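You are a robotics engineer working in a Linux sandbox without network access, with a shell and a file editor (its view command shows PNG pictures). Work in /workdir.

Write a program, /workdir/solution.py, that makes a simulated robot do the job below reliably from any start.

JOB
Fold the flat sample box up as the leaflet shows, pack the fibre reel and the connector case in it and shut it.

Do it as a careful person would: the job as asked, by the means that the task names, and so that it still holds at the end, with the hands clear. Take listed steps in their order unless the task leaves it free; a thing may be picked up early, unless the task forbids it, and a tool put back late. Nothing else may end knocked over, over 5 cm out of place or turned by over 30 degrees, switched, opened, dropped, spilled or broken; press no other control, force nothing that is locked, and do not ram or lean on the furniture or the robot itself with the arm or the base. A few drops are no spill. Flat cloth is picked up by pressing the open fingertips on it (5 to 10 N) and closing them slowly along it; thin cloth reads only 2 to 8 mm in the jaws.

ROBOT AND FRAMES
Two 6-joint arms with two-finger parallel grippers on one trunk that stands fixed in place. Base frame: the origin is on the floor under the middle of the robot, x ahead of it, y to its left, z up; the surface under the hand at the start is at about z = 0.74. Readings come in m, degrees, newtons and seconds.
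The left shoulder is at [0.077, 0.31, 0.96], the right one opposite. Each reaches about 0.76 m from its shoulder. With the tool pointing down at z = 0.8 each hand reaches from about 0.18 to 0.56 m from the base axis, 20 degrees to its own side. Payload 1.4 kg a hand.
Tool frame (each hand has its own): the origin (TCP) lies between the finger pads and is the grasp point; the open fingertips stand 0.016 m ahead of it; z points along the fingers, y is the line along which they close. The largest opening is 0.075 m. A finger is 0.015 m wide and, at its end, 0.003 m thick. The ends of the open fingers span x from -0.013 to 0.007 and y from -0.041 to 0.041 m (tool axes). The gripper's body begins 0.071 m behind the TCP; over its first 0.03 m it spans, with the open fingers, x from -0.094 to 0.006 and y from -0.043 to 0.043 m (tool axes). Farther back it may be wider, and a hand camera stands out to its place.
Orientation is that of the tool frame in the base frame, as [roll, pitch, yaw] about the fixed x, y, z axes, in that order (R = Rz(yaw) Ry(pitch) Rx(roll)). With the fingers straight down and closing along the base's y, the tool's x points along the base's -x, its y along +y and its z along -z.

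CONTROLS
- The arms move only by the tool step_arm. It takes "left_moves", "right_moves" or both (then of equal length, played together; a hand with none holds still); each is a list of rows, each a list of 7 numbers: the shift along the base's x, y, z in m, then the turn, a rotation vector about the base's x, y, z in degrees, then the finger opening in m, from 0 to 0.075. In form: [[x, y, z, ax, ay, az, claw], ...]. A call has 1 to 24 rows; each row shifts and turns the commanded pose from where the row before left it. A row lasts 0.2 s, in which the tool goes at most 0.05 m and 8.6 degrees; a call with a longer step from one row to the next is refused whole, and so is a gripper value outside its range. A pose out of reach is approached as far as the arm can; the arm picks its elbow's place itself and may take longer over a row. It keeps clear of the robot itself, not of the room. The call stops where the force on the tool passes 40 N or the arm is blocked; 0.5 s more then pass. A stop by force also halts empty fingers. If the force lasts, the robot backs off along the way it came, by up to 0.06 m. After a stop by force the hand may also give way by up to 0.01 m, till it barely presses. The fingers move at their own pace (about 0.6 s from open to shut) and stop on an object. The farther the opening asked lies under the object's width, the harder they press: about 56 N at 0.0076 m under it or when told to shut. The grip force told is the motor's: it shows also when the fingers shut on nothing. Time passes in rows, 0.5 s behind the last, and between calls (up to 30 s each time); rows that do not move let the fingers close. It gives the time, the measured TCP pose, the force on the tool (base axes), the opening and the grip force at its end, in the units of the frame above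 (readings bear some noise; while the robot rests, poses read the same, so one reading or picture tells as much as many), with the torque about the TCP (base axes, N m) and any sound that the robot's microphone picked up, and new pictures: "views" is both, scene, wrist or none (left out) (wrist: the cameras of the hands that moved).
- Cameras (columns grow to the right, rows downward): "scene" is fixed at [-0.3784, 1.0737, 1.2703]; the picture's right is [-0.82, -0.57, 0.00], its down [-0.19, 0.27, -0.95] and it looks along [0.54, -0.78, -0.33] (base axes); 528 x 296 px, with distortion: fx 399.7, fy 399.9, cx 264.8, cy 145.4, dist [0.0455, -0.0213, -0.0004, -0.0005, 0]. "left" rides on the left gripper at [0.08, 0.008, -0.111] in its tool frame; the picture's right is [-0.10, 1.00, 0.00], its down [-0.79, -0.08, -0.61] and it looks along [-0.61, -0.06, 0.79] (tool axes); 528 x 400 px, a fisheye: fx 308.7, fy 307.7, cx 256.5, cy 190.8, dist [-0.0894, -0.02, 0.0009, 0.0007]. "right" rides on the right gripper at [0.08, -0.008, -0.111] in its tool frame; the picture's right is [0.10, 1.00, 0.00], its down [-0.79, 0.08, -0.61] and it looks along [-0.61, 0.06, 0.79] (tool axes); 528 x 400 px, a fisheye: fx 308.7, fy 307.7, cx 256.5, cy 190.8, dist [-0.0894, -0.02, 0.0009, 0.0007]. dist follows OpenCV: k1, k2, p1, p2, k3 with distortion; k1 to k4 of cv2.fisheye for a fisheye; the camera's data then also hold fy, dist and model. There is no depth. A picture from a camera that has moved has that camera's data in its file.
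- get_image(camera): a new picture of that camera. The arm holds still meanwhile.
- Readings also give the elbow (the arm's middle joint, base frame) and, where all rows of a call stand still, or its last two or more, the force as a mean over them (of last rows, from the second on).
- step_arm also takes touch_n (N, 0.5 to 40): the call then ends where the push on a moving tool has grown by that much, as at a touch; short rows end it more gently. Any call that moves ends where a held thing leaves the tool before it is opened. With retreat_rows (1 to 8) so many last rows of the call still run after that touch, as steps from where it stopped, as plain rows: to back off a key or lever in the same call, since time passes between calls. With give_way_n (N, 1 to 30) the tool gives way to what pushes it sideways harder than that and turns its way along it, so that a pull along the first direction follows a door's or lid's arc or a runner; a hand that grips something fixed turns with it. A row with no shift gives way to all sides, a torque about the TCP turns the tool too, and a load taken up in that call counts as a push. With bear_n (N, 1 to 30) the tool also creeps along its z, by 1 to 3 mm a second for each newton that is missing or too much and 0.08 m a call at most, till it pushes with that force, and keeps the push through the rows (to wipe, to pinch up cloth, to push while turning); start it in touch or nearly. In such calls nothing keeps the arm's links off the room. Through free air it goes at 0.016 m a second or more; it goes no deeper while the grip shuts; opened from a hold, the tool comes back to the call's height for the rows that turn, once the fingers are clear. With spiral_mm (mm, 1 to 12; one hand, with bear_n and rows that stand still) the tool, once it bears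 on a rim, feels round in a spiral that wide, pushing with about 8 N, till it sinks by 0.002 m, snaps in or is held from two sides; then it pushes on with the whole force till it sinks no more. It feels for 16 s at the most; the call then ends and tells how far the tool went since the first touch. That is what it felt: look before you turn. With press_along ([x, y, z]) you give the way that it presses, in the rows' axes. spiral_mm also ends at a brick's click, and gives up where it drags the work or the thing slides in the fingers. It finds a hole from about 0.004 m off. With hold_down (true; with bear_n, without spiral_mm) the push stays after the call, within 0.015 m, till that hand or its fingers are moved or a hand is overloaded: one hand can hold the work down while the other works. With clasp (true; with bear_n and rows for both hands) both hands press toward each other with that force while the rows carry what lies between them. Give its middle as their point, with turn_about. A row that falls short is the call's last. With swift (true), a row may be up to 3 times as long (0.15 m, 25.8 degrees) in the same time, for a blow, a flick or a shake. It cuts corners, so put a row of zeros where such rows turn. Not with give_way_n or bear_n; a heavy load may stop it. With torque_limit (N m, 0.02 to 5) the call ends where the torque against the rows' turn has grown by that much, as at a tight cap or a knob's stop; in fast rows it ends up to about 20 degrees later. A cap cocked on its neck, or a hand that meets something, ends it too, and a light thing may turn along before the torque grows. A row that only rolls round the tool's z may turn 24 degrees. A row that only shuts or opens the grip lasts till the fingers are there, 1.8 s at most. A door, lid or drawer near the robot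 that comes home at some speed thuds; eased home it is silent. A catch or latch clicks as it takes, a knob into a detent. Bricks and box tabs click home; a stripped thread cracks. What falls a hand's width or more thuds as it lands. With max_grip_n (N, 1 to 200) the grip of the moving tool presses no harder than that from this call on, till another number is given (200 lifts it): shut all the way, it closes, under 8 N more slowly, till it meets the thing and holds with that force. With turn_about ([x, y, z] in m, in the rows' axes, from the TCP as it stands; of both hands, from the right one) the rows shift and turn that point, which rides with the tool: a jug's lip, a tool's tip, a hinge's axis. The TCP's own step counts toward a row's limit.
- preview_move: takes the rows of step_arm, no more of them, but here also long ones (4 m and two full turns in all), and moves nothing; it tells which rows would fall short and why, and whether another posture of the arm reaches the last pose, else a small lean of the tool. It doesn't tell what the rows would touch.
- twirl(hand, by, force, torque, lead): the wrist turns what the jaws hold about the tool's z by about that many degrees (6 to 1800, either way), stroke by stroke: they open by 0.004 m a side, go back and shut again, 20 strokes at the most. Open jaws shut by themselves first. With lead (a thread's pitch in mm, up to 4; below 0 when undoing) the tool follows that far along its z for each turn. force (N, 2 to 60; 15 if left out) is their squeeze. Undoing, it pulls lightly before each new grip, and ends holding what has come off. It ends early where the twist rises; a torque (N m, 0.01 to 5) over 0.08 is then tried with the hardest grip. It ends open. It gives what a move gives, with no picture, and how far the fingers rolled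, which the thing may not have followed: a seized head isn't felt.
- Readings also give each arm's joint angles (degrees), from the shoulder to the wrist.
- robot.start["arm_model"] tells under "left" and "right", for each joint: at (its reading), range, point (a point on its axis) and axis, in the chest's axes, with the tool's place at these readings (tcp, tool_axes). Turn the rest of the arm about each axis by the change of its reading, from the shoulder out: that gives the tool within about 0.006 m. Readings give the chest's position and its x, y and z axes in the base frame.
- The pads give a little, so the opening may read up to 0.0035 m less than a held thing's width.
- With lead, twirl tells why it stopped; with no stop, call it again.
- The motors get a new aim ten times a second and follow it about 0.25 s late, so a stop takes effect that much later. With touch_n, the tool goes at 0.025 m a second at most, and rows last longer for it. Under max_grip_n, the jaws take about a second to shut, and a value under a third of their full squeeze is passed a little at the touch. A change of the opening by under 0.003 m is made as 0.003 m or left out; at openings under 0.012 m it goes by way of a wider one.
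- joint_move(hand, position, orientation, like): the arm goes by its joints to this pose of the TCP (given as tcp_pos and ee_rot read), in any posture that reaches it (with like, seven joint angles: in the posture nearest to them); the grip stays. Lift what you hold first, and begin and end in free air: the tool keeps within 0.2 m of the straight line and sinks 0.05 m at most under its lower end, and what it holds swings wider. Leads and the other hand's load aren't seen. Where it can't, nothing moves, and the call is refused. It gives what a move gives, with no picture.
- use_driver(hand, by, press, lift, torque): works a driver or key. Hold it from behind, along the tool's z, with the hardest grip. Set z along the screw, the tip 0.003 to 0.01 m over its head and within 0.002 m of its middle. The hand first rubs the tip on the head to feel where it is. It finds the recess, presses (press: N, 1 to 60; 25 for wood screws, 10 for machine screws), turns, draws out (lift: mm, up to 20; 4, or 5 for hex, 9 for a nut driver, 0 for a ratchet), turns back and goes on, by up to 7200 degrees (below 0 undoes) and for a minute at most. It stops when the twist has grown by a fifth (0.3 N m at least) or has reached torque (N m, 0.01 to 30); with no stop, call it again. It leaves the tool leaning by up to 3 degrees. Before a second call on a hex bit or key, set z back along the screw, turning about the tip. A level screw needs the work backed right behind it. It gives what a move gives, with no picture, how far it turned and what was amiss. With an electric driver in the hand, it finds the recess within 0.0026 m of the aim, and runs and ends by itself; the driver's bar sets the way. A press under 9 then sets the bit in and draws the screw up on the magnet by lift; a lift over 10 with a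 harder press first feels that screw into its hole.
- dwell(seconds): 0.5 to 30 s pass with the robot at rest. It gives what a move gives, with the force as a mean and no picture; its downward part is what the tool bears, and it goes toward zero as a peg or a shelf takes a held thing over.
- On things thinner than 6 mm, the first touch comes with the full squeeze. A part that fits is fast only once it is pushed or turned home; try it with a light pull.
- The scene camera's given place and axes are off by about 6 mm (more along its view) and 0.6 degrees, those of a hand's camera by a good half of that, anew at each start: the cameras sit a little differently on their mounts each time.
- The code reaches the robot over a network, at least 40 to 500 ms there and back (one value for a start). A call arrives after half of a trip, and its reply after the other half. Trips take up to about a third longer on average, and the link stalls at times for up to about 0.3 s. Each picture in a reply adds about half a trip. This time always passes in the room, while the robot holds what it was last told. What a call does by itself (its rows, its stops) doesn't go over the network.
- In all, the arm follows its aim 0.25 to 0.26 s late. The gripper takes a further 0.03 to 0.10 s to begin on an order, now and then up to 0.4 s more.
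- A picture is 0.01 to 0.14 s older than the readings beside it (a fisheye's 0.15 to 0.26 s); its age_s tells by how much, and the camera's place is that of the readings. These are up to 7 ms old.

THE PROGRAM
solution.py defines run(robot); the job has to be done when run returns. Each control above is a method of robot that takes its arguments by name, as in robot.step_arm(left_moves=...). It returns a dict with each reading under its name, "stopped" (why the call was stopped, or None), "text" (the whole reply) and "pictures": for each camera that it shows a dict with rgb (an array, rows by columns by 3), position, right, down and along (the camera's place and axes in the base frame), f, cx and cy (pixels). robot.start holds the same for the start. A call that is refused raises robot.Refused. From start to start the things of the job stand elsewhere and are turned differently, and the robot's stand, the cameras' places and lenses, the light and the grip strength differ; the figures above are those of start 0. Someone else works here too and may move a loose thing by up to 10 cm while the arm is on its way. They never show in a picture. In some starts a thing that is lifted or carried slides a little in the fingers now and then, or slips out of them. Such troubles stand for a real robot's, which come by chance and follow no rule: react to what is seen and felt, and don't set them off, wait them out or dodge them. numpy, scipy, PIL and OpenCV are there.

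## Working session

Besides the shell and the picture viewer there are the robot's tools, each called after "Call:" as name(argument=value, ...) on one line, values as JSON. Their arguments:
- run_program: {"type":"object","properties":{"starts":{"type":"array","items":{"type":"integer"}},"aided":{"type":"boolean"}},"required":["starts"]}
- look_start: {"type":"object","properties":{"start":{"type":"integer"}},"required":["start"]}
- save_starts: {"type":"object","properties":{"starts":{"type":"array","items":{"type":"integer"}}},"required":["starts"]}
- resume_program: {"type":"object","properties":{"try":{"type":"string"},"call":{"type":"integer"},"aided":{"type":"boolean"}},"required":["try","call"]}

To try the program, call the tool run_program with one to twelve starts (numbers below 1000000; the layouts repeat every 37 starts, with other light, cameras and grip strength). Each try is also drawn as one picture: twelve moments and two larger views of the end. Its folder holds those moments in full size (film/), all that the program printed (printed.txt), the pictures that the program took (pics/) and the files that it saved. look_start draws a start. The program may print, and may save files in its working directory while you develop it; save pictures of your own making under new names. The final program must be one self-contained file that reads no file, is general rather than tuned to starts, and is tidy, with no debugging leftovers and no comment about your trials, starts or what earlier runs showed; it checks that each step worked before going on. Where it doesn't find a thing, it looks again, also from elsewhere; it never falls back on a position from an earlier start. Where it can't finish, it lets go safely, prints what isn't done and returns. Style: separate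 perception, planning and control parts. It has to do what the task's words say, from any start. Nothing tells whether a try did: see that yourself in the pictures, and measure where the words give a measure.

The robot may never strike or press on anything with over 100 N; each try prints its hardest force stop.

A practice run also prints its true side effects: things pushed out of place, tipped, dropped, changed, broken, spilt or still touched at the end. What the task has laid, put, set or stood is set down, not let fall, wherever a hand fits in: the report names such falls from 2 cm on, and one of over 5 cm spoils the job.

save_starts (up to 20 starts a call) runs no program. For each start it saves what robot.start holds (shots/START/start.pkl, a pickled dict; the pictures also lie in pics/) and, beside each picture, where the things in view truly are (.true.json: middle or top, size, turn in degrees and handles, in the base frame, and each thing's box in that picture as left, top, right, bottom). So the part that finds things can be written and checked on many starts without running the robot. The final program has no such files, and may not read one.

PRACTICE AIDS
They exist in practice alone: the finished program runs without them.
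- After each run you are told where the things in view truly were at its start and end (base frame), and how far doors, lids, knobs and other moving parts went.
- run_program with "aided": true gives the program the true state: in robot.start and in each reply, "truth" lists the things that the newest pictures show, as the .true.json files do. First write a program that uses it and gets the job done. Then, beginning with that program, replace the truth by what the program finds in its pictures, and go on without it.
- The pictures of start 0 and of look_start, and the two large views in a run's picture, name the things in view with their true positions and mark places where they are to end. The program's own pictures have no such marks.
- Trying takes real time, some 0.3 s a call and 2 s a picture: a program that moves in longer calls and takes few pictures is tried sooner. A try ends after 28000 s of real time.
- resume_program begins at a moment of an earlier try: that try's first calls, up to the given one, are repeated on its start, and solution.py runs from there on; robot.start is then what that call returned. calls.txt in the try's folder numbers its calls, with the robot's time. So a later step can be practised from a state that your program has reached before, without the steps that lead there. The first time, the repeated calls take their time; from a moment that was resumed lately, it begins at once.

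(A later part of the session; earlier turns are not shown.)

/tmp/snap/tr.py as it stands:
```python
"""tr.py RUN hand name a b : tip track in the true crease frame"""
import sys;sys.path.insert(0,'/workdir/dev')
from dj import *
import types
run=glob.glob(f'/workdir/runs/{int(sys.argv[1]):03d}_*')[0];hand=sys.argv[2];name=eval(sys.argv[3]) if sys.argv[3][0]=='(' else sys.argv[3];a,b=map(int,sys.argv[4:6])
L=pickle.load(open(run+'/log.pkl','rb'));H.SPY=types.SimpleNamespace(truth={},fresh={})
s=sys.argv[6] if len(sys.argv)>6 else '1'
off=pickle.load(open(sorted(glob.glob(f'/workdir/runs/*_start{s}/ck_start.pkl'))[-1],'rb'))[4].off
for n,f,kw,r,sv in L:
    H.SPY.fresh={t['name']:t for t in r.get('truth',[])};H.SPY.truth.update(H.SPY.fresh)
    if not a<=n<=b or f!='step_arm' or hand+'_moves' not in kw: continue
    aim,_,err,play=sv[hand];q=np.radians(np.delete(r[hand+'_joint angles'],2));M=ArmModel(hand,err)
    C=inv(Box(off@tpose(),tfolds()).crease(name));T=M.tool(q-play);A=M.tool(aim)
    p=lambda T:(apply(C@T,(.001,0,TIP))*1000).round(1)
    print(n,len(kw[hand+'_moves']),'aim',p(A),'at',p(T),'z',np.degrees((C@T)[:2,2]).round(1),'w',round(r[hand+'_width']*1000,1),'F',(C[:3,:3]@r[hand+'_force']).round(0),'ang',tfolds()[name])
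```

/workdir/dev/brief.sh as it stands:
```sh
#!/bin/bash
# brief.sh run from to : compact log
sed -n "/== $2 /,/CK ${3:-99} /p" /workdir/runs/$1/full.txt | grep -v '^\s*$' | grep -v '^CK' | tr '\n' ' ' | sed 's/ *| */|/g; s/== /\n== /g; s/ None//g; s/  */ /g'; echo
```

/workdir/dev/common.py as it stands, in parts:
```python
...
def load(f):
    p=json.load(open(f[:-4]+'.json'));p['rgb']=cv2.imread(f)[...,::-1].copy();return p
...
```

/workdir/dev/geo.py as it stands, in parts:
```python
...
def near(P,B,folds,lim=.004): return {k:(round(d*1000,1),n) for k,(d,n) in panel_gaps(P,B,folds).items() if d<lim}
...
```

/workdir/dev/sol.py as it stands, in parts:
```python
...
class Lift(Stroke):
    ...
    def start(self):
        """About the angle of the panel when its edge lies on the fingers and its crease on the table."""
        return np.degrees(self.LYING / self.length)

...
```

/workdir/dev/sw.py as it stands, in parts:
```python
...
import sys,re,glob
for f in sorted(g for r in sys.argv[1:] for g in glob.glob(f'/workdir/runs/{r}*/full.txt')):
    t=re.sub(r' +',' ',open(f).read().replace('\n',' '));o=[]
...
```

```bash
cd /workdir; cat > dev/ev.py <<'E'
"""ev.py RUN..: context of each upset, trouble and repeated stroke"""
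import sys,re,glob
W=int(next((a[2:] for a in sys.argv if a.startswith('w=')),130))
for f in sorted(g for r in sys.argv[1:] for g in glob.glob(f'/workdir/runs/{r}*/full.txt')):
    t=re.sub(r' +',' ',open(f).read().replace('\n',' ')).replace(' | ','|').replace(' None','')
    t=re.sub(r'stopped in row (\d+) \((\w)\w+ hand\): the (\w+ \w+ \w+).*?\[\]',r'STOP\2\1 \3',t);t=re.sub(r"None \['(\w)\w+ +row (\d+) \(row \d+: (.{20}).*?'\]|\['(\w)\w+ +row (\d+) \(row \d+: (.{20}).*?'\]",r'SHORT\1\2\3\4\5\6',t)
    t=re.sub(r'\[\d+\] [^|]*?err','',t);last=-999
    for m in re.finditer(r'!!|Trouble',t):
        if m.start()-last<W*.6: continue
        last=m.start();step=re.findall(r'== (\d+)',t[:last])[-1];plan=(re.findall(r'(\w+:\w\([^)]*\)|Carry:\w|transfer \w+)',t[:last]) or [''])[-1]
        print(f[14:-9].replace('_start',' '),'S'+step,plan,'::',t[max(0,last-W//2):last+W])
E
python3 dev/ev.py 093_start37 093_start44 093_start49 093_start58 093_start73 093_start47
```

```text
093 37 S4 Sweep:l(90,33,18) :: +139|158,148,1,12=90+142|158,150,1,15=90+143|158,152,1,19=90+145|!! 230 SHORTl2the arm would meet t 158,155,1,21=90+146|fit 87 86 1| -0,-3,0.2 CK 4 call 236 == 5 tucking in a front ear position 1
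093 37 S5 Carry:r :: = 5 tucking in a front ear position 12 Carry:r->[ 0.32 -0.05],-0|!! 244 STOPr2 force on the wall 0|fit 78| -2,-1,-0.5 position 12 Carry:r->[ 0.32 -0.05],0|wall 0|fit 81| -2,-2,-0.2 position 11 Ca
093 37 S8 Tuck:l(0,0,-14) :: ) 18 Tuck:l(0,0,-14)@[0.37 0.15] Hold:r@[ 0.42 -0.07]z[-0.1 0.2]|!! 442 STOPl9 force on the 14,38,-9,10=8|fit 87 64 2| 1,0,-0.2 position 12 Carry:l->[0.44 0.09],0|wall 81|fit 86| 2,1,0.3 plan ('b
093 37 S10 Pinch:r(90,29,17) :: 86| 0,-0,0.5 plan ('wing', 1) 10 Pinch:r(90,29,17)@[ 0.39 -0.06]|!! 601 SHORTr11joint 4 at its end ( =0|=0|!! 608 STOPr10 held thing left 0=-0|fit 73 77 7|!! 614 SHORTl1the arm would meet t fit 7
093 37 S10 Pinch:r(90,29,17) ::  its end ( =0|=0|!! 608 STOPr10 held thing left 0=-0|fit 73 77 7|!! 614 SHORTl1the arm would meet t fit 71 86 2| 1,-2,0.2 position 4 Carry:r->[ 0.32 -0.25],0|wall 30|fit 82| -1,-1,0.0 plan ('wing
093 37 S13 Raise:l(-90,45,0) :: 7|65,77,19,7=60+53|fit 38 21 3|fit 42 32 2|fit 35 30 1| -2,8,0.1 Trouble in raising the back wall: the box is not to be made out. fit 46|fit 55|fit 46| 0,2,0.6 position 9|plan back 6 Raise:l(-90,
093 37 S14 transfer case :: transfer case 12 right [389.8 -16.1] 56|moved [ 1. -1.]|grasp 47|!! 893 STOPr1 force on the landed [13. 7.]|fit 48 48|fit 34 34|fit 33 33| -8,16,-0.2 Trouble in packing: the box is not to be made
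093 37 S14 transfer case :: on the landed [13. 7.]|fit 48 48|fit 34 34|fit 33 33| -8,16,-0.2 Trouble in packing: the box is not to be made out. fit 43|fit 46|fit 50| -3,9,-0.0 transfer reel 12 right [415.8 -74.7] 56|moved [
093 44 S3 Pinch:r(90,29,17) :: [0.32 0.12]z[-0.1 -0.2]|fit 84 90 1| 1,-2,-0.2 =0+0|=0+0|47=32+0|!! 133 STOPr13 held thing left 4=15+1|fit 89 88 1| 2,-2,0.0 position 12 Slide:['r']->[ 0.29 -0.03],-18|fit 91| 1,-2,0.1 plan ('sid
093 44 S8 Tuck:l(0,0,-14) :: ) 18 Tuck:l(0,0,-14)@[0.31 0.17] Hold:r@[ 0.35 -0.08]z[-0.1 0.2]|!! 336 STOPl10 force on the -1,23,8,10=12|68,71,12,7=66|116,109,11,4=108|154,149,2,8=144|171,170,0,11=163|fit 85 53 2| 4,-2,0.4 po
093 44 S12 Sweep:l(-90,33,0) ::  17 Sweep:l(-90,33,0)@[0.38 0.04] Hold:r@[ 0.34 -0.03]z[0.1 0.1]|!! 623 SHORTr6the arm would meet t 50,52,-1,8=51|69,72,-1,8=68|89,83,-2,8=79|100,97,-2,9=95|114,125,3,10=126|128,136,3,7=137|fit 7
093 47 S10 Pinch:l(90,35,0) :: .1 plan ('wing', 1) 14 Pinch:l(90,35,0)@[0.36 0.04]|=0|=2|207=14|!! 464 STOPl4 held thing left 0=2|fit 76 65 3| -2,0,-0.1 position 16|plan ('wing', 1) 13 Pinch:l(90,45,17)@[0.41 0.01]|=2|=2|23=41
093 49 S10 Pinch:l(90,35,0) :: t 85| -1,-2,0.4 plan ('wing', 1) 14 Pinch:l(90,35,0)@[0.36 0.05]|!! 382 STOPl2 force on the =0|!! 383 STOPl4 force on the =0|!! 384 STOPl3 force on the 464=0|0=0|fit 85 72 3| -2,-1,0.1 position 1
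093 58 S0  ::  == 0 looking round Trouble in looking round: the right camera cannot make out the flat box. sights 12 35|leaflet [720. 220.] [750. 205.] 16|off [-5.3
093 58 S2 Lift:l(-90,45,0) :: lid 12 Lift:l(-90,45,0)@[0.44 0.11] Hold:r@[0.44 0.09]z[0.1 0.1]|!! 134 SHORTr3the arm would meet t !! 138 STOPr4 force on the 24,4,-1,10=7|24,25,-1,14=27|45,46,-1,10=47|60,60,-0,8=62|fit 88 87 2
093 58 S6 Tuck:l(-25,0,-3) ::  14 Tuck:l(-25,0,-3)@[0.35 0.02] Hold:r@[ 0.48 -0.05]z[-0.1 0.4]|!! 315 SHORTl14the arm would meet t 18,22,2,10=18|67,70,3,7=65|115,113,-1,5=110|158,159,-2,6=154|fit 85 76 2| -0,1,-0.3 position 1
093 58 S6 Tuck:l(-25,0,-3) ::  12 Tuck:l(-25,0,-3)@[0.35 0.02] Hold:r@[ 0.47 -0.05]z[-0.1 0.4]|!! 339 SHORTr6the arm would meet t 106,110,-1,10=109|155,159,-1,8=156|169,168,-1,6=166|!! 349 SHORTl6the arm would meet t fit 85 7
093 58 S6 Tuck:l(-25,0,-3) :: would meet t 106,110,-1,10=109|155,159,-1,8=156|169,168,-1,6=166|!! 349 SHORTl6the arm would meet t fit 85 74 2| 1,0,0.3 CK 6 call 354 == 7 tucking in a back ear position 8 Carry:l->[0.41 0.07],2
093 58 S11 Sweep:r(-90,33,0) :: 3 Sweep:r(-90,33,0)@[ 0.38 -0.01] Hold:l@[0.46 0.04]z[-0.1 -0.2]|!! 645 SHORTl8joint 4 at its end ( 63,69,-1,8=63|86,93,0,7=84|110,113,0,6=104|130,131,-0,5=121|148,149,1,4=140|166,168,1,4=159|172
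093 73 S9 Roll:r(90,14,0) :: 180,-3,10=92+61+25|185,180,-3,14=92+61+28|185,180,-3,17=92+62+29|!! 412 STOPr10 force on the [10.7 1.6],298=90+97+55|[1.4 2.6],85=90+71+109|~~ 416 heard click, click ~~click 416 [ 1.3 19.7],130=9
```

```bash
cd /workdir; echo 49; python3 dev/tr.py 093_start49 378 388; echo 47; python3 dev/tr.py 093_start47 455 466; echo 44; python3 dev/tr.py 093_start44 123 135; dev/brief.sh 093_start58 0 1 | cut -c1-900
```

```text
49
380 l18 [111 175  54] F[-1 -1  3] w65 [439 221] 179 t0 fr=89 rim=82 in=97 lid=19 sL=89 feL=90 beL=98 sR=92 feR=90 beR=97  
381 l11 [107 176  17] F[18 -6 22] w65 [439 221] 179 t0  
382 l2 [110 177  18] F[ 3 -1  4] w65 [439 221] 179 t0  stopped in row 2 (left hand): the force 
383 l7 [104 175  15] F[1 0 3] w54 [439 221] 179 t0  stopped in row 4 (left hand): the force 
384 l12 [101 176  14] F[ 2 -1  3] w46 [439 221] 179 t0  stopped in row 3 (left hand): the force 
385 l7 [104 165  30] F[-2  5 -5] w0 [452 226] -177 t0 lid=21  
386 l16 [ 88 166  27] F[ 8 -3  1] w0 [452 226] -177 t0  
387 l10 [101 167  32] F[-5  4 -2] w0 [452 226] -177 t0  
388 l4 [100 165  31] F[ 0 -1  0] w30 [452 226] -177 t0  
47
457 l18 [130 180  58] F[-1  0  3] w66 [455 224] -180 t0 fr=89 rim=79 in=100 lid=22 sL=89 feL=90 beL=99 sR=91 feR=90 beR=90  
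458 l11 [127 175   8] F[ 9 -6  6] w66 [455 224] -180 t0  
459 l2 [128 175   8] F[15 -6 11] w66 [455 224] -180 t0  
460 l2 [127 175   7] F[16 -7 12] w66 [455 224] -180 t0  
461 l5 [115 178  -2] F[8 0 9] w38 [445 214] 176 t9 bk=-3 lid=13 wR=2  
462 l12 [121 178   9] F[13  2 -3] w21 [438 222] 178 t8 wR=14  
463 l4 [121 178   8] F[ 11   4 -10] w20 [438 222] 178 t8  
464 l16 [139 171  51] F[1 0 0] w0 [492 224] -174 t0 bk=-1 lid=21 wR=2  stopped in row 4 (left hand): the held t
465 l14 [119 161  35] F[ 9 -4  1] w0 [492 224] -174 t0  
466 l10 [135 167  49] F[-6  4 -2] w0 [492 224] -174 t0  
44
123 r13 [110  -7 130] F[-6 -7 -1] w0 [285 -31] -20 t10 bk=-2 lid=13  
126 r18 [103 -45  69] F[-7 -6  0] w71 [285 -31] -20 t10  
127 r11 [ 78 -40  29] F[ 7  4 -2] w71 [285 -31] -20 t10  
128 r5 [ 88 -46  23] F[-7 -4  1] w43 [285 -31] -20 t10  
129 l12 [-23 157   2] F[ 1 -1 11] w0 r12 [ 98 -33  51] F[10  4 -3] w5 [279 -30] -21 t11 fr=-2 sR=32  
130 l9 [ -9 144  22] F[ 0  2 -4] w0 [272 -19] -19 t8 bk=-1 lid=17 beL=3 sR=27  
131 l6 [ -9 147  56] F[ 1  0 -4] w0 [272 -19] -19 t8  
132 r9 [105 -44  27] F[ 6  6 -2] w4 [260 -25] -19 t3 fr=0 beL=1  
133 r14 [107 -42  26] F[ 0 -1  0] w0 [238 -20] -18 t0 lid=19 sR=15  stopped in row 13 (right hand): the held
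134 r3 [108 -40  27] F[ 0 -1  3] w0 [238 -20] -18 t0  
135 r9 [123 -39  26] F[-5 -4  1] w0 [238 -20] -18 t0  

== 0 looking round Trouble in looking round: the right camera cannot make out the flat box. sights 12 35|leaflet [720. 220.] [750. 205.] 16|off [-5.3 3.8] -0.2 edge 0.317 leaf [0.75 0.205] -4 
== 1 clearing the table transfer case 15 right [ 477. -435.] 14|moved [5. 1.]|grasp 48|landed [-2. 0.]|transfer reel 4 right [ 372. -435.] 14|moved [-1. 3.]|grasp 52|landed [ 6. -1.]|
```

```bash
cd /workdir; dev/brief.sh 093_start37 13 | cut -c1-3800; cat src/20_box.py
```

```text
== 13 raising the back wall position 4 Carry:r->[ 0.4 -0.04],23|wall 81|fit 79|[816] fr=90 rim=79-4 in=100-6 lid=17 flap=66 sR=92 beR=96 wR=97 sL=91+3 beL=101 wL=92+3 [ 0.407 -0.038] 22 err -2,-1,-0.2 plan back 8 Raise:l(-90,45,0)@[0.41 0.05] Hold:r@[ 0.38 -0.07]z[-0.1 0.4]|[0.7 7.5]=13+59|[-2.3 3.4]=9+59|25,50,7,10=45+47|65,77,19,7=60+53|fit 38 21 3|fit 42 32 2|fit 35 30 1|[839] fr=90-35 rim=79-10 in=100-7 bk=28-8 lid=30+14 flap=66 sR=92 beR=96 wR=97-4 sL=91 beL=101 wL=92+3 [ 0.407 -0.037] 22 err -2,8,0.1 Trouble in raising the back wall: the box is not to be made out. fit 46|fit 55|fit 46|[850] fr=90-19 rim=79 in=100-4 bk=28-4 lid=30+6 flap=66-5 sR=92 beR=96+6 wR=97-5 sL=91 beL=101+4 wL=92 [ 0.407 -0.037] 22 err 0,2,0.6 position 9|plan back 6 Raise:l(-90,45,-18)@[0.34 0.02] Hold:r@[ 0.38 -0.06]z[-0.1 0.4]|41,65,4,10=43+34|80,84,-1,7=62+37|91,92,-0,4=72+37|fit 43 28 3|fit 38 46 2|fit 47 38 1|[878] fr=90-38 rim=79-16 in=100-6 bk=31+12 lid=30-10 flap=65+34 sR=92 beR=96 wR=97-6 sL=91+3 beL=101+10 wL=92 [ 0.406 -0.057] 23 err -4,11,0.2 
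== 14 packing transfer case 12 right [389.8 -16.1] 56|moved [ 1. -1.]|grasp 47|!! 893 stopped in row 1 (right hand): the force on the tool passed its limit at 40 N (the readings are from after the stop); the commanded pose is now the measured one [] landed [13. 7.]|fit 48 48|fit 34 34|fit 33 33|[902] fr=90-38 rim=79-15 in=100-5 bk=26+16 lid=28-16 flap=65+27 sR=92 beR=87+8 wR=97-5 sL=92 beL=92+22 wL=92 [ 0.407 -0.057] 23 err -8,16,-0.2 Trouble in packing: the box is not to be made out. fit 43|fit 46|fit 50|[912] fr=90-38 rim=79-16 in=100-6 bk=26+15 lid=28-16 flap=65+23 sR=92 beR=87+17 wR=97-5 sL=92 beL=92+21 wL=92 [ 0.407 -0.057] 23 err -3,9,-0.0 transfer reel 12 right [415.8 -74.7] 56|moved [-1. -3.]|grasp 53|landed [-2. -1.]|fit 46 46|fit 56 56|fit 57 57|[938] fr=90-10 rim=79+20 in=100-3 bk=26+13 lid=28-16 flap=65+18 sR=92 beR=87+12 wR=97-3 sL=92+3 beL=92+6 wL=92 [ 0.407 -0.057] 23 err -2,3,0.6 
== 15 shutting the lid position 10|plan back 7 Shut:l(-90,45,0)@[0.37 0.02] Hold:r@[ 0.44 -0.12]z[-0.2 0.6]|73,75,2,10=41+36+66|97,97,-1,7=56+42+66|119,120,2,6=69+50+66|142,142,3,3=83+58+66|156,-2,[ 3.2 -1.1]=91+62+66|157,-1,[ 3.9 -3. ]=91+62+79|160,-1,[-0.2 -4.5]=91+62+105|163,0,[ 6.1 -0.1]=91+64+103|163,-0,[ 6.7 -0.3]=91+64+102|163,-0,[ 7. -0.4]=91+64+102|168,-1,[ 9.3 -1. ]=91+66+100|174,-1,[ 9.8 -1.5]=91+77+98|fit 62 19 4|fit 70 59 3|[972] fr=89-10 rim=81+18 in=98 bk=87+7 lid=93-7 flap=86-64 sR=92 beR=92+7 wR=97-15 sL=92 beL=92+7 wL=92-6 [ 0.41 -0.06] 23 err -1,4,-0.4 [980] final fr=89 rim=81 in=98 bk=87 lid=93 flap=86 sL=92 feL=90 beL=92 wL=92 sR=92 feR=90 beR=92 wR=97 [ 0.416 -0.061] 23.4 tilt 0 
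# ---------------------------------------------------------------------------
# Model of the box. Box frame: origin on the table under the middle of the floor panel,
# y toward the lid, z up. A sign s (+1 or -1) names the side toward +x or -x.
# ---------------------------------------------------------------------------

CARD = 0.003
HALF_X, HALF_Y, WALL = 0.0865, 0.0765, 0.043
EAR_Y, LID_Y, FLAP_Y, WING_X, TUCK = 0.0731, 0.1196, 0.2626, 0.0822, 0.035
LID = FLAP_Y - LID_Y


def _panels():
    """name: (parent, point on the crease, axis that folds it up, outline in the flat blank)."""
    def both(half):
        return half + [(-x, y) for x, y in half[::-1]]

    table = {
        "floor": (None, (0, 0), (1, 0, 0), both([(86.5, -76.5), (86.5, 76.5)])),
        "front": ("floor", (0, -76.5), (-1, 0, 0), both([(87.5, -119.5), (87.5, -76.5)])),
        "rim": ("front", (0, -119.5), (-1, 0, 0), both([(84, -126.3), (84, -119.5)])),
        "inner": ("rim", (0, -126.3), (-1, 0, 0), both(
            [(29, -168), (31, -170.8), (63, -170.8), (65, -168), (81.3, -168), (83.5, -126.3)])),
        "back": ("floor", (0, 76.5), (1, 0, 0), both([(86.5, 76.5), (86.5, 119.6)])),
        "lid": ("back", (0, 119.6), (1, 0, 0), both([(82.2, 119.6), (82.2, 262.6)])),
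        "flap": ("lid", (0, 262.6), (1, 0, 0), both([(78.5, 262.6), (65, 297.5)])),
    }
    for s in (1, -1):
        def put(name, parent, point, axis, outline):
            table[name, s] = (parent, (s * point[0], point[1]), axis,
                              [(s * x, y) for x, y in outline][::s])
        put("side", "floor", (86.5, 0), (0, -s, 0),
            [(86.5, -73.1), (129.5, -73.1), (129.5, 73.1), (86.5, 73.1)])
        put("front ear", ("side", s), (108, -73.1), (-1, 0, 0),
            [(89.5, -129), (117, -129), (127.5, -107), (127.5, -73.1), (89.5, -73.1)])
        put("back ear", ("side", s), (108, 73.1), (1, 0, 0),
            [(89.5, 73.1), (127.5, 73.1), (127.5, 103), (117, 124), (89.5, 124)])
        put("wing", "lid", (82.2, 190), (0, -s, 0),
            [(82.2, 124), (92, 129), (102, 138), (110.5, 149.5), (117.2, 163), (117.2, 243.5),
             (82.2, 256)])
    return {name: (parent, np.r_[np.array(point) / 1000, CARD / 2], axis, np.array(outline) / 1000)
            for name, (parent, point, axis, outline) in table.items()}


PANELS = _panels()
SIDES, WINGS, FRONT_EARS, BACK_EARS = ([(name, 1), (name, -1)] for name in ("side", "wing", "front ear", "back ear"))
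FRONT_PARTS = ["front", "rim", "inner"] + FRONT_EARS
BACK_PARTS = ["back", "lid", "flap"] + WINGS + BACK_EARS


def panel_poses(folds):
    """Motion of each panel from the flat blank, for crease angles given in degrees."""
    poses = {None: np.eye(4)}
    for name, (parent, point, axis, _) in PANELS.items():
        angle = folds.get(name, 0)
        poses[name] = poses[parent] @ hinge(point, axis, np.radians(angle)) if angle else poses[parent]
    return poses


def rocking(motions):
    """How the box moves when its lid is pressed onto the table."""
    return frame((0, apply(motions["back"], (0, LID_Y, 0))[1] - LID_Y, 0)) @ inv(motions["lid"])


BENT, RESTING = (13, 21, 44, 79, 103, 128, 145, 168, 173), (0, 7, 20, 39, 52, 67, 82, 94, 101)


def springs_back(angle):
    """The angle at which a crease comes to rest after it has been bent to an angle."""
    return np.interp(angle, BENT, RESTING)


def crease_strain(angle, rest):
    """The share of its full moment with which a crease resists at an angle."""
    return np.clip((angle - rest) / (np.interp(rest, RESTING, BENT) - max(rest, 0)), 0, 1)


def _borders(outline):
    """Half planes (a, b, c) with a x + b y + c <= 0 inside the outline's convex hull."""
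    return ConvexHull(outline).equations


BORDERS = {name: _borders(panel[3]) for name, panel in PANELS.items()}


class Box:
    """The box as it is believed to be: its pose and the angles of its creases."""

    def __init__(self, pose, folds=()):
        self.pose, self.folds = pose, dict(folds)
        self.motions = panel_poses(self.folds)
        self.raised = [name for name, panel in PANELS.items()
                       if (np.c_[panel[3], np.ones(len(panel[3]))] @ (pose @ self.motions[name])[2, [0, 1, 3]]).max()
                       > TABLE_Z + 0.006]

    def at(self, pose):
        """The same box, slid over the table to another pose."""
        box = copy(self)
        box.pose = pose
        return box

    def folded(self, folds):
        return Box(self.pose, {**self.folds, **folds})

    def sagged(self):
        """The box with its creases as they yield to the floor's weight when that hangs from the lid."""
        return self.folded({"lid": 0.8 * self.angle("lid") - 3, "back": self.angle("back") - 2.5})

    def rocked(self):
        """The box as it lies when its lid is pressed onto the table."""
        return Box(self.pose @ rocking(self.motions), self.folds)

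    def on(self, name, x, y):
        """Where a point of the flat blank's upper face is, that lies on a panel."""
        return apply(self.pose @ self.motions[name], (x, y, CARD))

    def angle(self, name):
        return float(self.folds.get(name, 0))

    def rolled(self):
        return self.angle("front") > 75 and self.angle("rim") + self.angle("inner") > 160

    def point(self, x, y, z=CARD):
        return apply(self.pose, (x, y, z))

    def crease(self, name, along=0):
        """Frame on a crease: x across the parent panel, y along the crease, z out of the parent."""
        parent, point, axis, _ = PANELS[name]
        local = frame(point + along * abs(np.array(axis)), np.array([cross(axis, UP), axis, UP]).T)
        return self.pose @ self.motions[parent] @ local

    def outline(self, name):
        outline = PANELS[name][3]
        return apply(self.pose @ self.motions[name], np.c_[outline, np.full(len(outline), CARD / 2)])

    def corners(self):
        return np.concatenate([self.outline(name) for name in PANELS])

    def middle(self):
        """About the centre of mass."""
        return self.point(0, 0.055, 0)

    def shows(self, points, camera):
        """The share of some points that the box does not hide from a camera."""
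        poses = inv(camera) @ self.pose @ np.array([self.motions[name] for name in PANELS])
        return in_sight(poses, -1, 0.97 * apply(inv(camera), points)).mean()

    def gap(self, balls, ignored=()):
        """Least distance from balls to the panels that stand off the table."""
        least = 1.0
        for name in self.raised:
            if name not in ignored:
                pose = self.pose @ self.motions[name]
                points = (balls[:, :3] - pose[:3, 3]) @ pose[:3, :3]
                beside = (points[:, :2] @ BORDERS[name][:, :2].T + BORDERS[name][:, 2]).max(1)
                off = np.hypot(np.maximum(beside, 0), points[:, 2] - CARD / 2)
                least = min(least, (off - balls[:, 3]).min() - CARD / 2)
        return least
```

```bash
cd /workdir; cat dev/tt.py; for r in runs/09[23]_*; do echo -n "${r:5:11} "; dev/brief.sh ${r:5} 13 13 | grep -o '[0-9]*=[0-9+-]*|fit.*' | sed 's/ s[RL]=[0-9+-]*//g; s/ be[RL]=[0-9+-]*//g' | cut -c1-200; done
```

```text
"""tracker test: tt.py run... [-v] [-n=call,...] [-t=deg]"""
from ob import *
import time
from dj import TN
from h import SHORT
SH={k:SHORT[v] for k,v in TN.items()}
TH=next((float(a[3:]) for a in sys.argv if a[:3]=='-t='),5)
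def test(run,only=None,V=False):
    out=[];ims=[];E=[]
    for o in obs(run):
        if only and o['n'] not in only: continue
        true=Box(*o['true']);c=time.process_time();t=Tracker(Box(*o['before']),Box(*o['prior']),o['worked'],o['rocked'])
        for r in o['pics']: f=t.fit(pic(r))
        e=t.state_of(f.box)-t.state_of(true);e[2]=(e[2]+180)%360-180;e=e*([True]*3+['flat sample box '+TN[n] in o['fresh'] for n in CREASES]);E.append(np.r_[e,f.quality()])
        bad=[f"{SH[n]}{true.angle(n):.0f}{e[3+i]:+.0f}s{f.doubts[n]:.0f}"+'*'*(n in o['worked']) for i,n in enumerate(CREASES) if abs(e[3+i])>(TH if n not in('rim','inner') else 22)]
        if V or only or bad or norm(e[:2])>6 or abs(e[2])>1.5: out.append(f"{run} {o['n']} {len(o['pics'])}p{'R'*o['rocked']} e{e[:3].round(0)} q{100*f.quality():.0f} "+' '.join(bad))
        if only:
            for s in t.sights: p=s.picture;p.pose=inv(s.view);ims.append(draw(p,lying(f.box,o['rocked'])))
    E=np.array(E);out.append(f"{run} n={len(E)} med {np.median(E[:,:3],0)} sd {E[:,:3].std(0)} q {np.percentile(E[:,-1],[0,10,50])}")
    if ims: common.save("/tmp/v.png",cv2.resize(common.grid(ims,2),None,fx=0.6,fy=0.6,interpolation=cv2.INTER_AREA))
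    return '\n'.join(out)
if __name__=='__main__':
    R=[a for a in sys.argv[1:] if a[0]!='-'];only=next(([int(x) for x in a[3:].split(',')] for a in sys.argv if a[:3]=='-n='),None)
    from multiprocessing import Pool
    print(*Pool(2).starmap(test,[(r,only,'-v' in sys.argv) for r in R],1),sep='\n')
092_start37 092_start39 5=88+46|fit 65 63 2|fit 58 64 2|fit 65 79 1|[623] fr=90 rim=79 in=100 bk=39 lid=37 flap=72-5 wR=96 wL=97 [ 0.375 -0.039] 20 err -0,-2,0.0 
092_start40 14=81+56|fit 75 76 5|fit 74 75 3|[637] fr=89 rim=81-3 in=98 bk=42 lid=40 flap=72-3 wR=98+4 feL=90+6 wL=99 [0.404 0.078] 157 err 1,1,0.5 
092_start42 4=83+48|fit 75 78 4|fit 73 65 3|[616] fr=90 rim=78 in=101 bk=36 lid=33 flap=64-4 wR=99 wL=97 [ 0.407 -0.033] 21 err 0,-1,0.1 
092_start46 5=84+46|fit 78 84 4|fit 80 87 2|[616] fr=89-4 rim=80 in=99 bk=37+3 lid=32-4 flap=62 wR=98-3 feL=90+4 wL=98-3 [0.381 0.083] -180 err 0,-1,-0.5 
092_start51 3=82+50|fit 72 75 2|[653] fr=89-4 rim=81 in=98 bk=37+3 lid=32-4 flap=73 wR=98 wL=98+6 [0.434 0.156] 159 err -3,0,-0.1 
093_start37 7=60+53|fit 38 21 3|fit 42 32 2|fit 35 30 1|[839] fr=90-35 rim=79-10 in=100-7 bk=28-8 lid=30+14 flap=66 wR=97-4 wL=92+3 [ 0.407 -0.037] 22 err -2,8,0.1 Trouble in raising the back wall: the box is not
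093_start44 7=86+45|fit 82 88 2|[681] fr=89 rim=79 in=100 bk=37 lid=30 flap=72 wR=97 wL=103 [ 0.408 -0.039] 21 err -1,1,-0.2 
093_start47 4=81+48|fit 85 87 4|fit 79 89 2|[635] fr=89 rim=79 in=100 bk=35 lid=31-3 flap=64 feR=90 wR=97 feL=90+6 wL=96 [0.382 0.153] -179 err 1,-1,-0.1 
093_start49 5=78+54|fit 81 86 3|[550] fr=89-3 rim=81 in=98 bk=34+3 lid=31-3 flap=64 wR=99-3 wL=101 [0.346 0.14 ] -176 err -0,-2,0.4 
093_start56 4=85+44|fit 76 78 2|[629] fr=90-3 rim=78 in=101 bk=38 lid=30 flap=68 wR=98+3 wL=97 [ 0.436 -0.038] 22 err -0,1,0.5 
093_start57 093_start58 4=83+50|fit 70 73 2|fit 75 79 1|[743] fr=90-3 rim=77 in=102-3 bk=36 lid=30 flap=66-3 wR=98-3 wL=95 [ 0.429 -0.034] 23 err -1,0,0.2 
093_start62 4=-0+22|fit 67 31 2|fit 70 47 1|[801] fr=13+15 rim=33+62 in=74+31 lid=22 flap=68 feR=88 wR=93 feL=69-4 wL=98 [0.351 0.128] -113 err -1,2,-0.1 position 6 Carry:l->[0.35 0.08],180|wall 24|fit 78|[817] f
093_start66 093_start68 093_start72 4=26+47|fit 24 12 5|fit 32 33 3|fit 58 55 2|[698] fr=90-14 rim=78-27 in=100 bk=11+7 lid=30-6 flap=68+16 wR=102+3 wL=95 [ 0.413 -0.093] 3 err -2,7,-0.2 fit 65 76 2|fit 74 87 2|[703] fr=90-14 rim=78-27 
093_start73 3=82+52|fit 88 88 3|[591] fr=89 rim=81 in=98+3 bk=36+3 lid=32-4 flap=66 wR=98 wL=98 [ 0.406 -0.11 ] -0 err 1,-2,0.2 
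```

```bash
cd /workdir/dev; python3 tt.py 093_start37 -n=839,878 2>&1 | tail -4
```

```text
093_start37 839 3p e[-4.  8. -0.] q35 fr90-15s3 bk28-8s1* lid30+14s2* flap66-11s2
093_start37 878 3p e[-4. 11.  0.] q47 fr90-38s4 bk31+12s1* lid30-10s2* flap65+34s2 wR97-6s2 beL101+10s2
093_start37 n=2 med [-3.6355  9.5027  0.0629] sd [0.0411 1.7304 0.159 ] q [0.3536 0.3656 0.4136]
```

View /tmp/v.png

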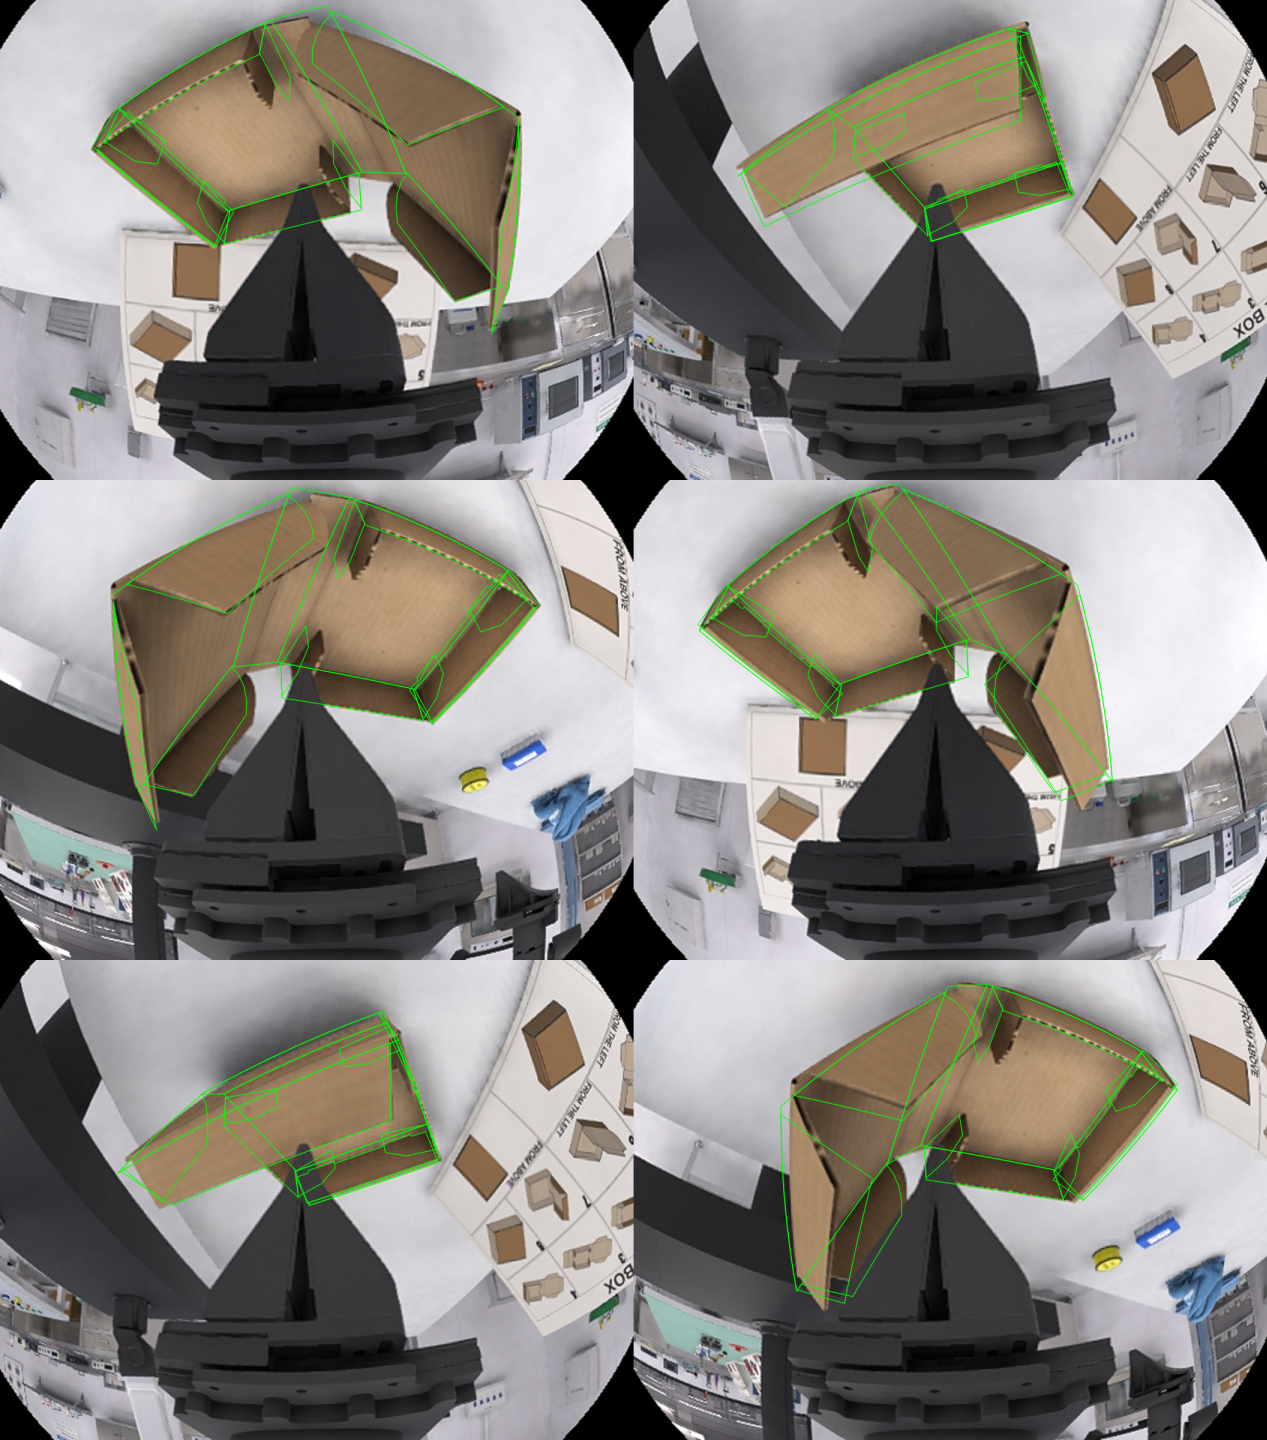

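```bash
cd /workdir; python3 - <<'E'
import pickle,glob,numpy as np
for run in sorted(glob.glob('/workdir/runs/08[6-9]_*')+glob.glob('/workdir/runs/09[0-3]_*')):
    try: log=pickle.load(open(run+'/log.pkl','rb'))
    except Exception: continue
    last={};o=[];tcp=None;near={}
    for n,name,kw,r,st in log:
        if 'left_tcp_pos' in r: tcp=np.array([r['left_tcp_pos'],r['right_tcp_pos']])
        for k,(p,_) in last.items():
            if tcp is not None and (np.linalg.norm((tcp-p)[:,:2],axis=1)+1*(tcp[:,2]>.83)).min()<(.3 if 'box' in k else .06): near[k]=n
        for t in r.get('truth',[]):
            k=t['name']
            if k in('flat sample box','fibre reel','connector case'):
                p=np.array(t['centre'])
                if k in last and np.linalg.norm(p-last[k][0])>.015 and near.get(k,-9)<last[k][1]-1: o.append(f"{k[-4:]}@{last[k][1]}-{n}:{(1000*(p-last[k][0])[:2]).round()}")
                last[k]=(p,n)
    print(run[-11:],len(log),*o)
E
```

```text
/086_start1 615
086_start19 672
/086_start3 194
/086_start9 562 case@550-551:[-93. 150.]
/087_start0 82
087_start10 77
087_start14 80
/087_start2 73
087_start21 85
/087_start3 71
/087_start5 77
/087_start9 75
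/088_start2 689 reel@640-641:[ 51. 111.] reel@653-654:[-23. 147.] case@653-654:[-25. 147.]
/088_start9 573  box@568-569:[-134.  162.]
/089_start9 21  box@574-575:[ 47. 201.]
090_start38 66
091_start37 110
091_start39 74
091_start40 73
091_start42 72
091_start44 78
091_start46 77
091_start47 103
091_start51 104
091_start57 115
091_start58 79
092_start37 207
092_start39 702
092_start40 745 case@658-659:[ 82. 132.] reel@679-680:[  9. 156.] reel@697-698:[20. -1.] case@697-698:[ -3. -28.] reel@698-699:[ 27. -20.] case@698-699:[ -3. -29.]
092_start42 696
092_start46 729 reel@657-658:[-68. 152.] reel@679-680:[-20.   2.] case@679-680:[14. 35.] reel@680-681:[-14. -17.] case@680-681:[-4. 23.]
092_start51 757 reel@41-42:[ -68. -132.] reel@694-695:[-33. 120.] reel@712-713:[-27.  -1.] case@712-713:[ -2. -31.] reel@713-714:[-36. -20.] case@713-714:[ -4. -32.]
093_start37 980
093_start44 765
093_start47 766 case@658-659:[-20. 153.] case@678-679:[13.  9.] case@680-681:[ 11. -16.] case@719-720:[-25. -23.] reel@720-721:[ 18. -19.] case@720-721:[-11. -26.]
093_start49 664 reel@616-617:[-15.  11.] case@616-617:[17. 40.] reel@617-618:[ -8. -15.] case@617-618:[ 1. 20.]
093_start56 708
093_start57 527
093_start58 829 reel@776-777:[  4. 138.]
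093_start62 1460 reel@888-889:[-94. 133.] reel@908-909:[16. 14.] case@908-909:[-11.  41.] case@909-910:[-25.   9.] reel@958-959:[-1. 25.] reel@992-993:[ -2. -95.] case@992-993:[  2. -96.] reel@993-994:[  4. -86.] case@993-994:[  6. -85.] reel@1038-1039:[ -7. -84.] case@1038-1039:[ -4. -84.] case@1052-1053:[ 0. 19.] reel@1094-1095:[ -5. -96.] case@1094-1095:[ -2. -96.] case@1109-1110:[ 0. 25.] reel@1142-1143:[-1. 24.] case@1142-1143:[-1. 24.] reel@1173-1174:[   0. -169.] case@1173-1174:[   5. -168.] case@1193-1194:[ 0. 34.] reel@1227-1228:[ -2. -91.] case@1227-1228:[  1. -90.] case@1245-1246:[-1. 21.] case@1246-1247:[ 0. 29.] reel@1289-1290:[ -2. -92.] case@1289-1290:[ -1. -92.] reel@1337-1338:[-1. 26.] case@1337-1338:[-1. 26.] reel@1353-1354:[ 7. 16.] case@1353-1354:[ 4. 16.] reel@1370-1371:[  -6. -164.] case@1370-1371:[  -2. -164.] case@1390-1391:[-1. 37.] reel@1422-1423:[ -6. -91.] case@1422-1423:[ -4. -91.] case@1437-1438:[ 0. 23.] case@1438-1439:[ 0. 34.]
093_start66 388
093_start68 593
093_start72 754
093_start73 670 reel@619-620:[ 17. 136.]
```

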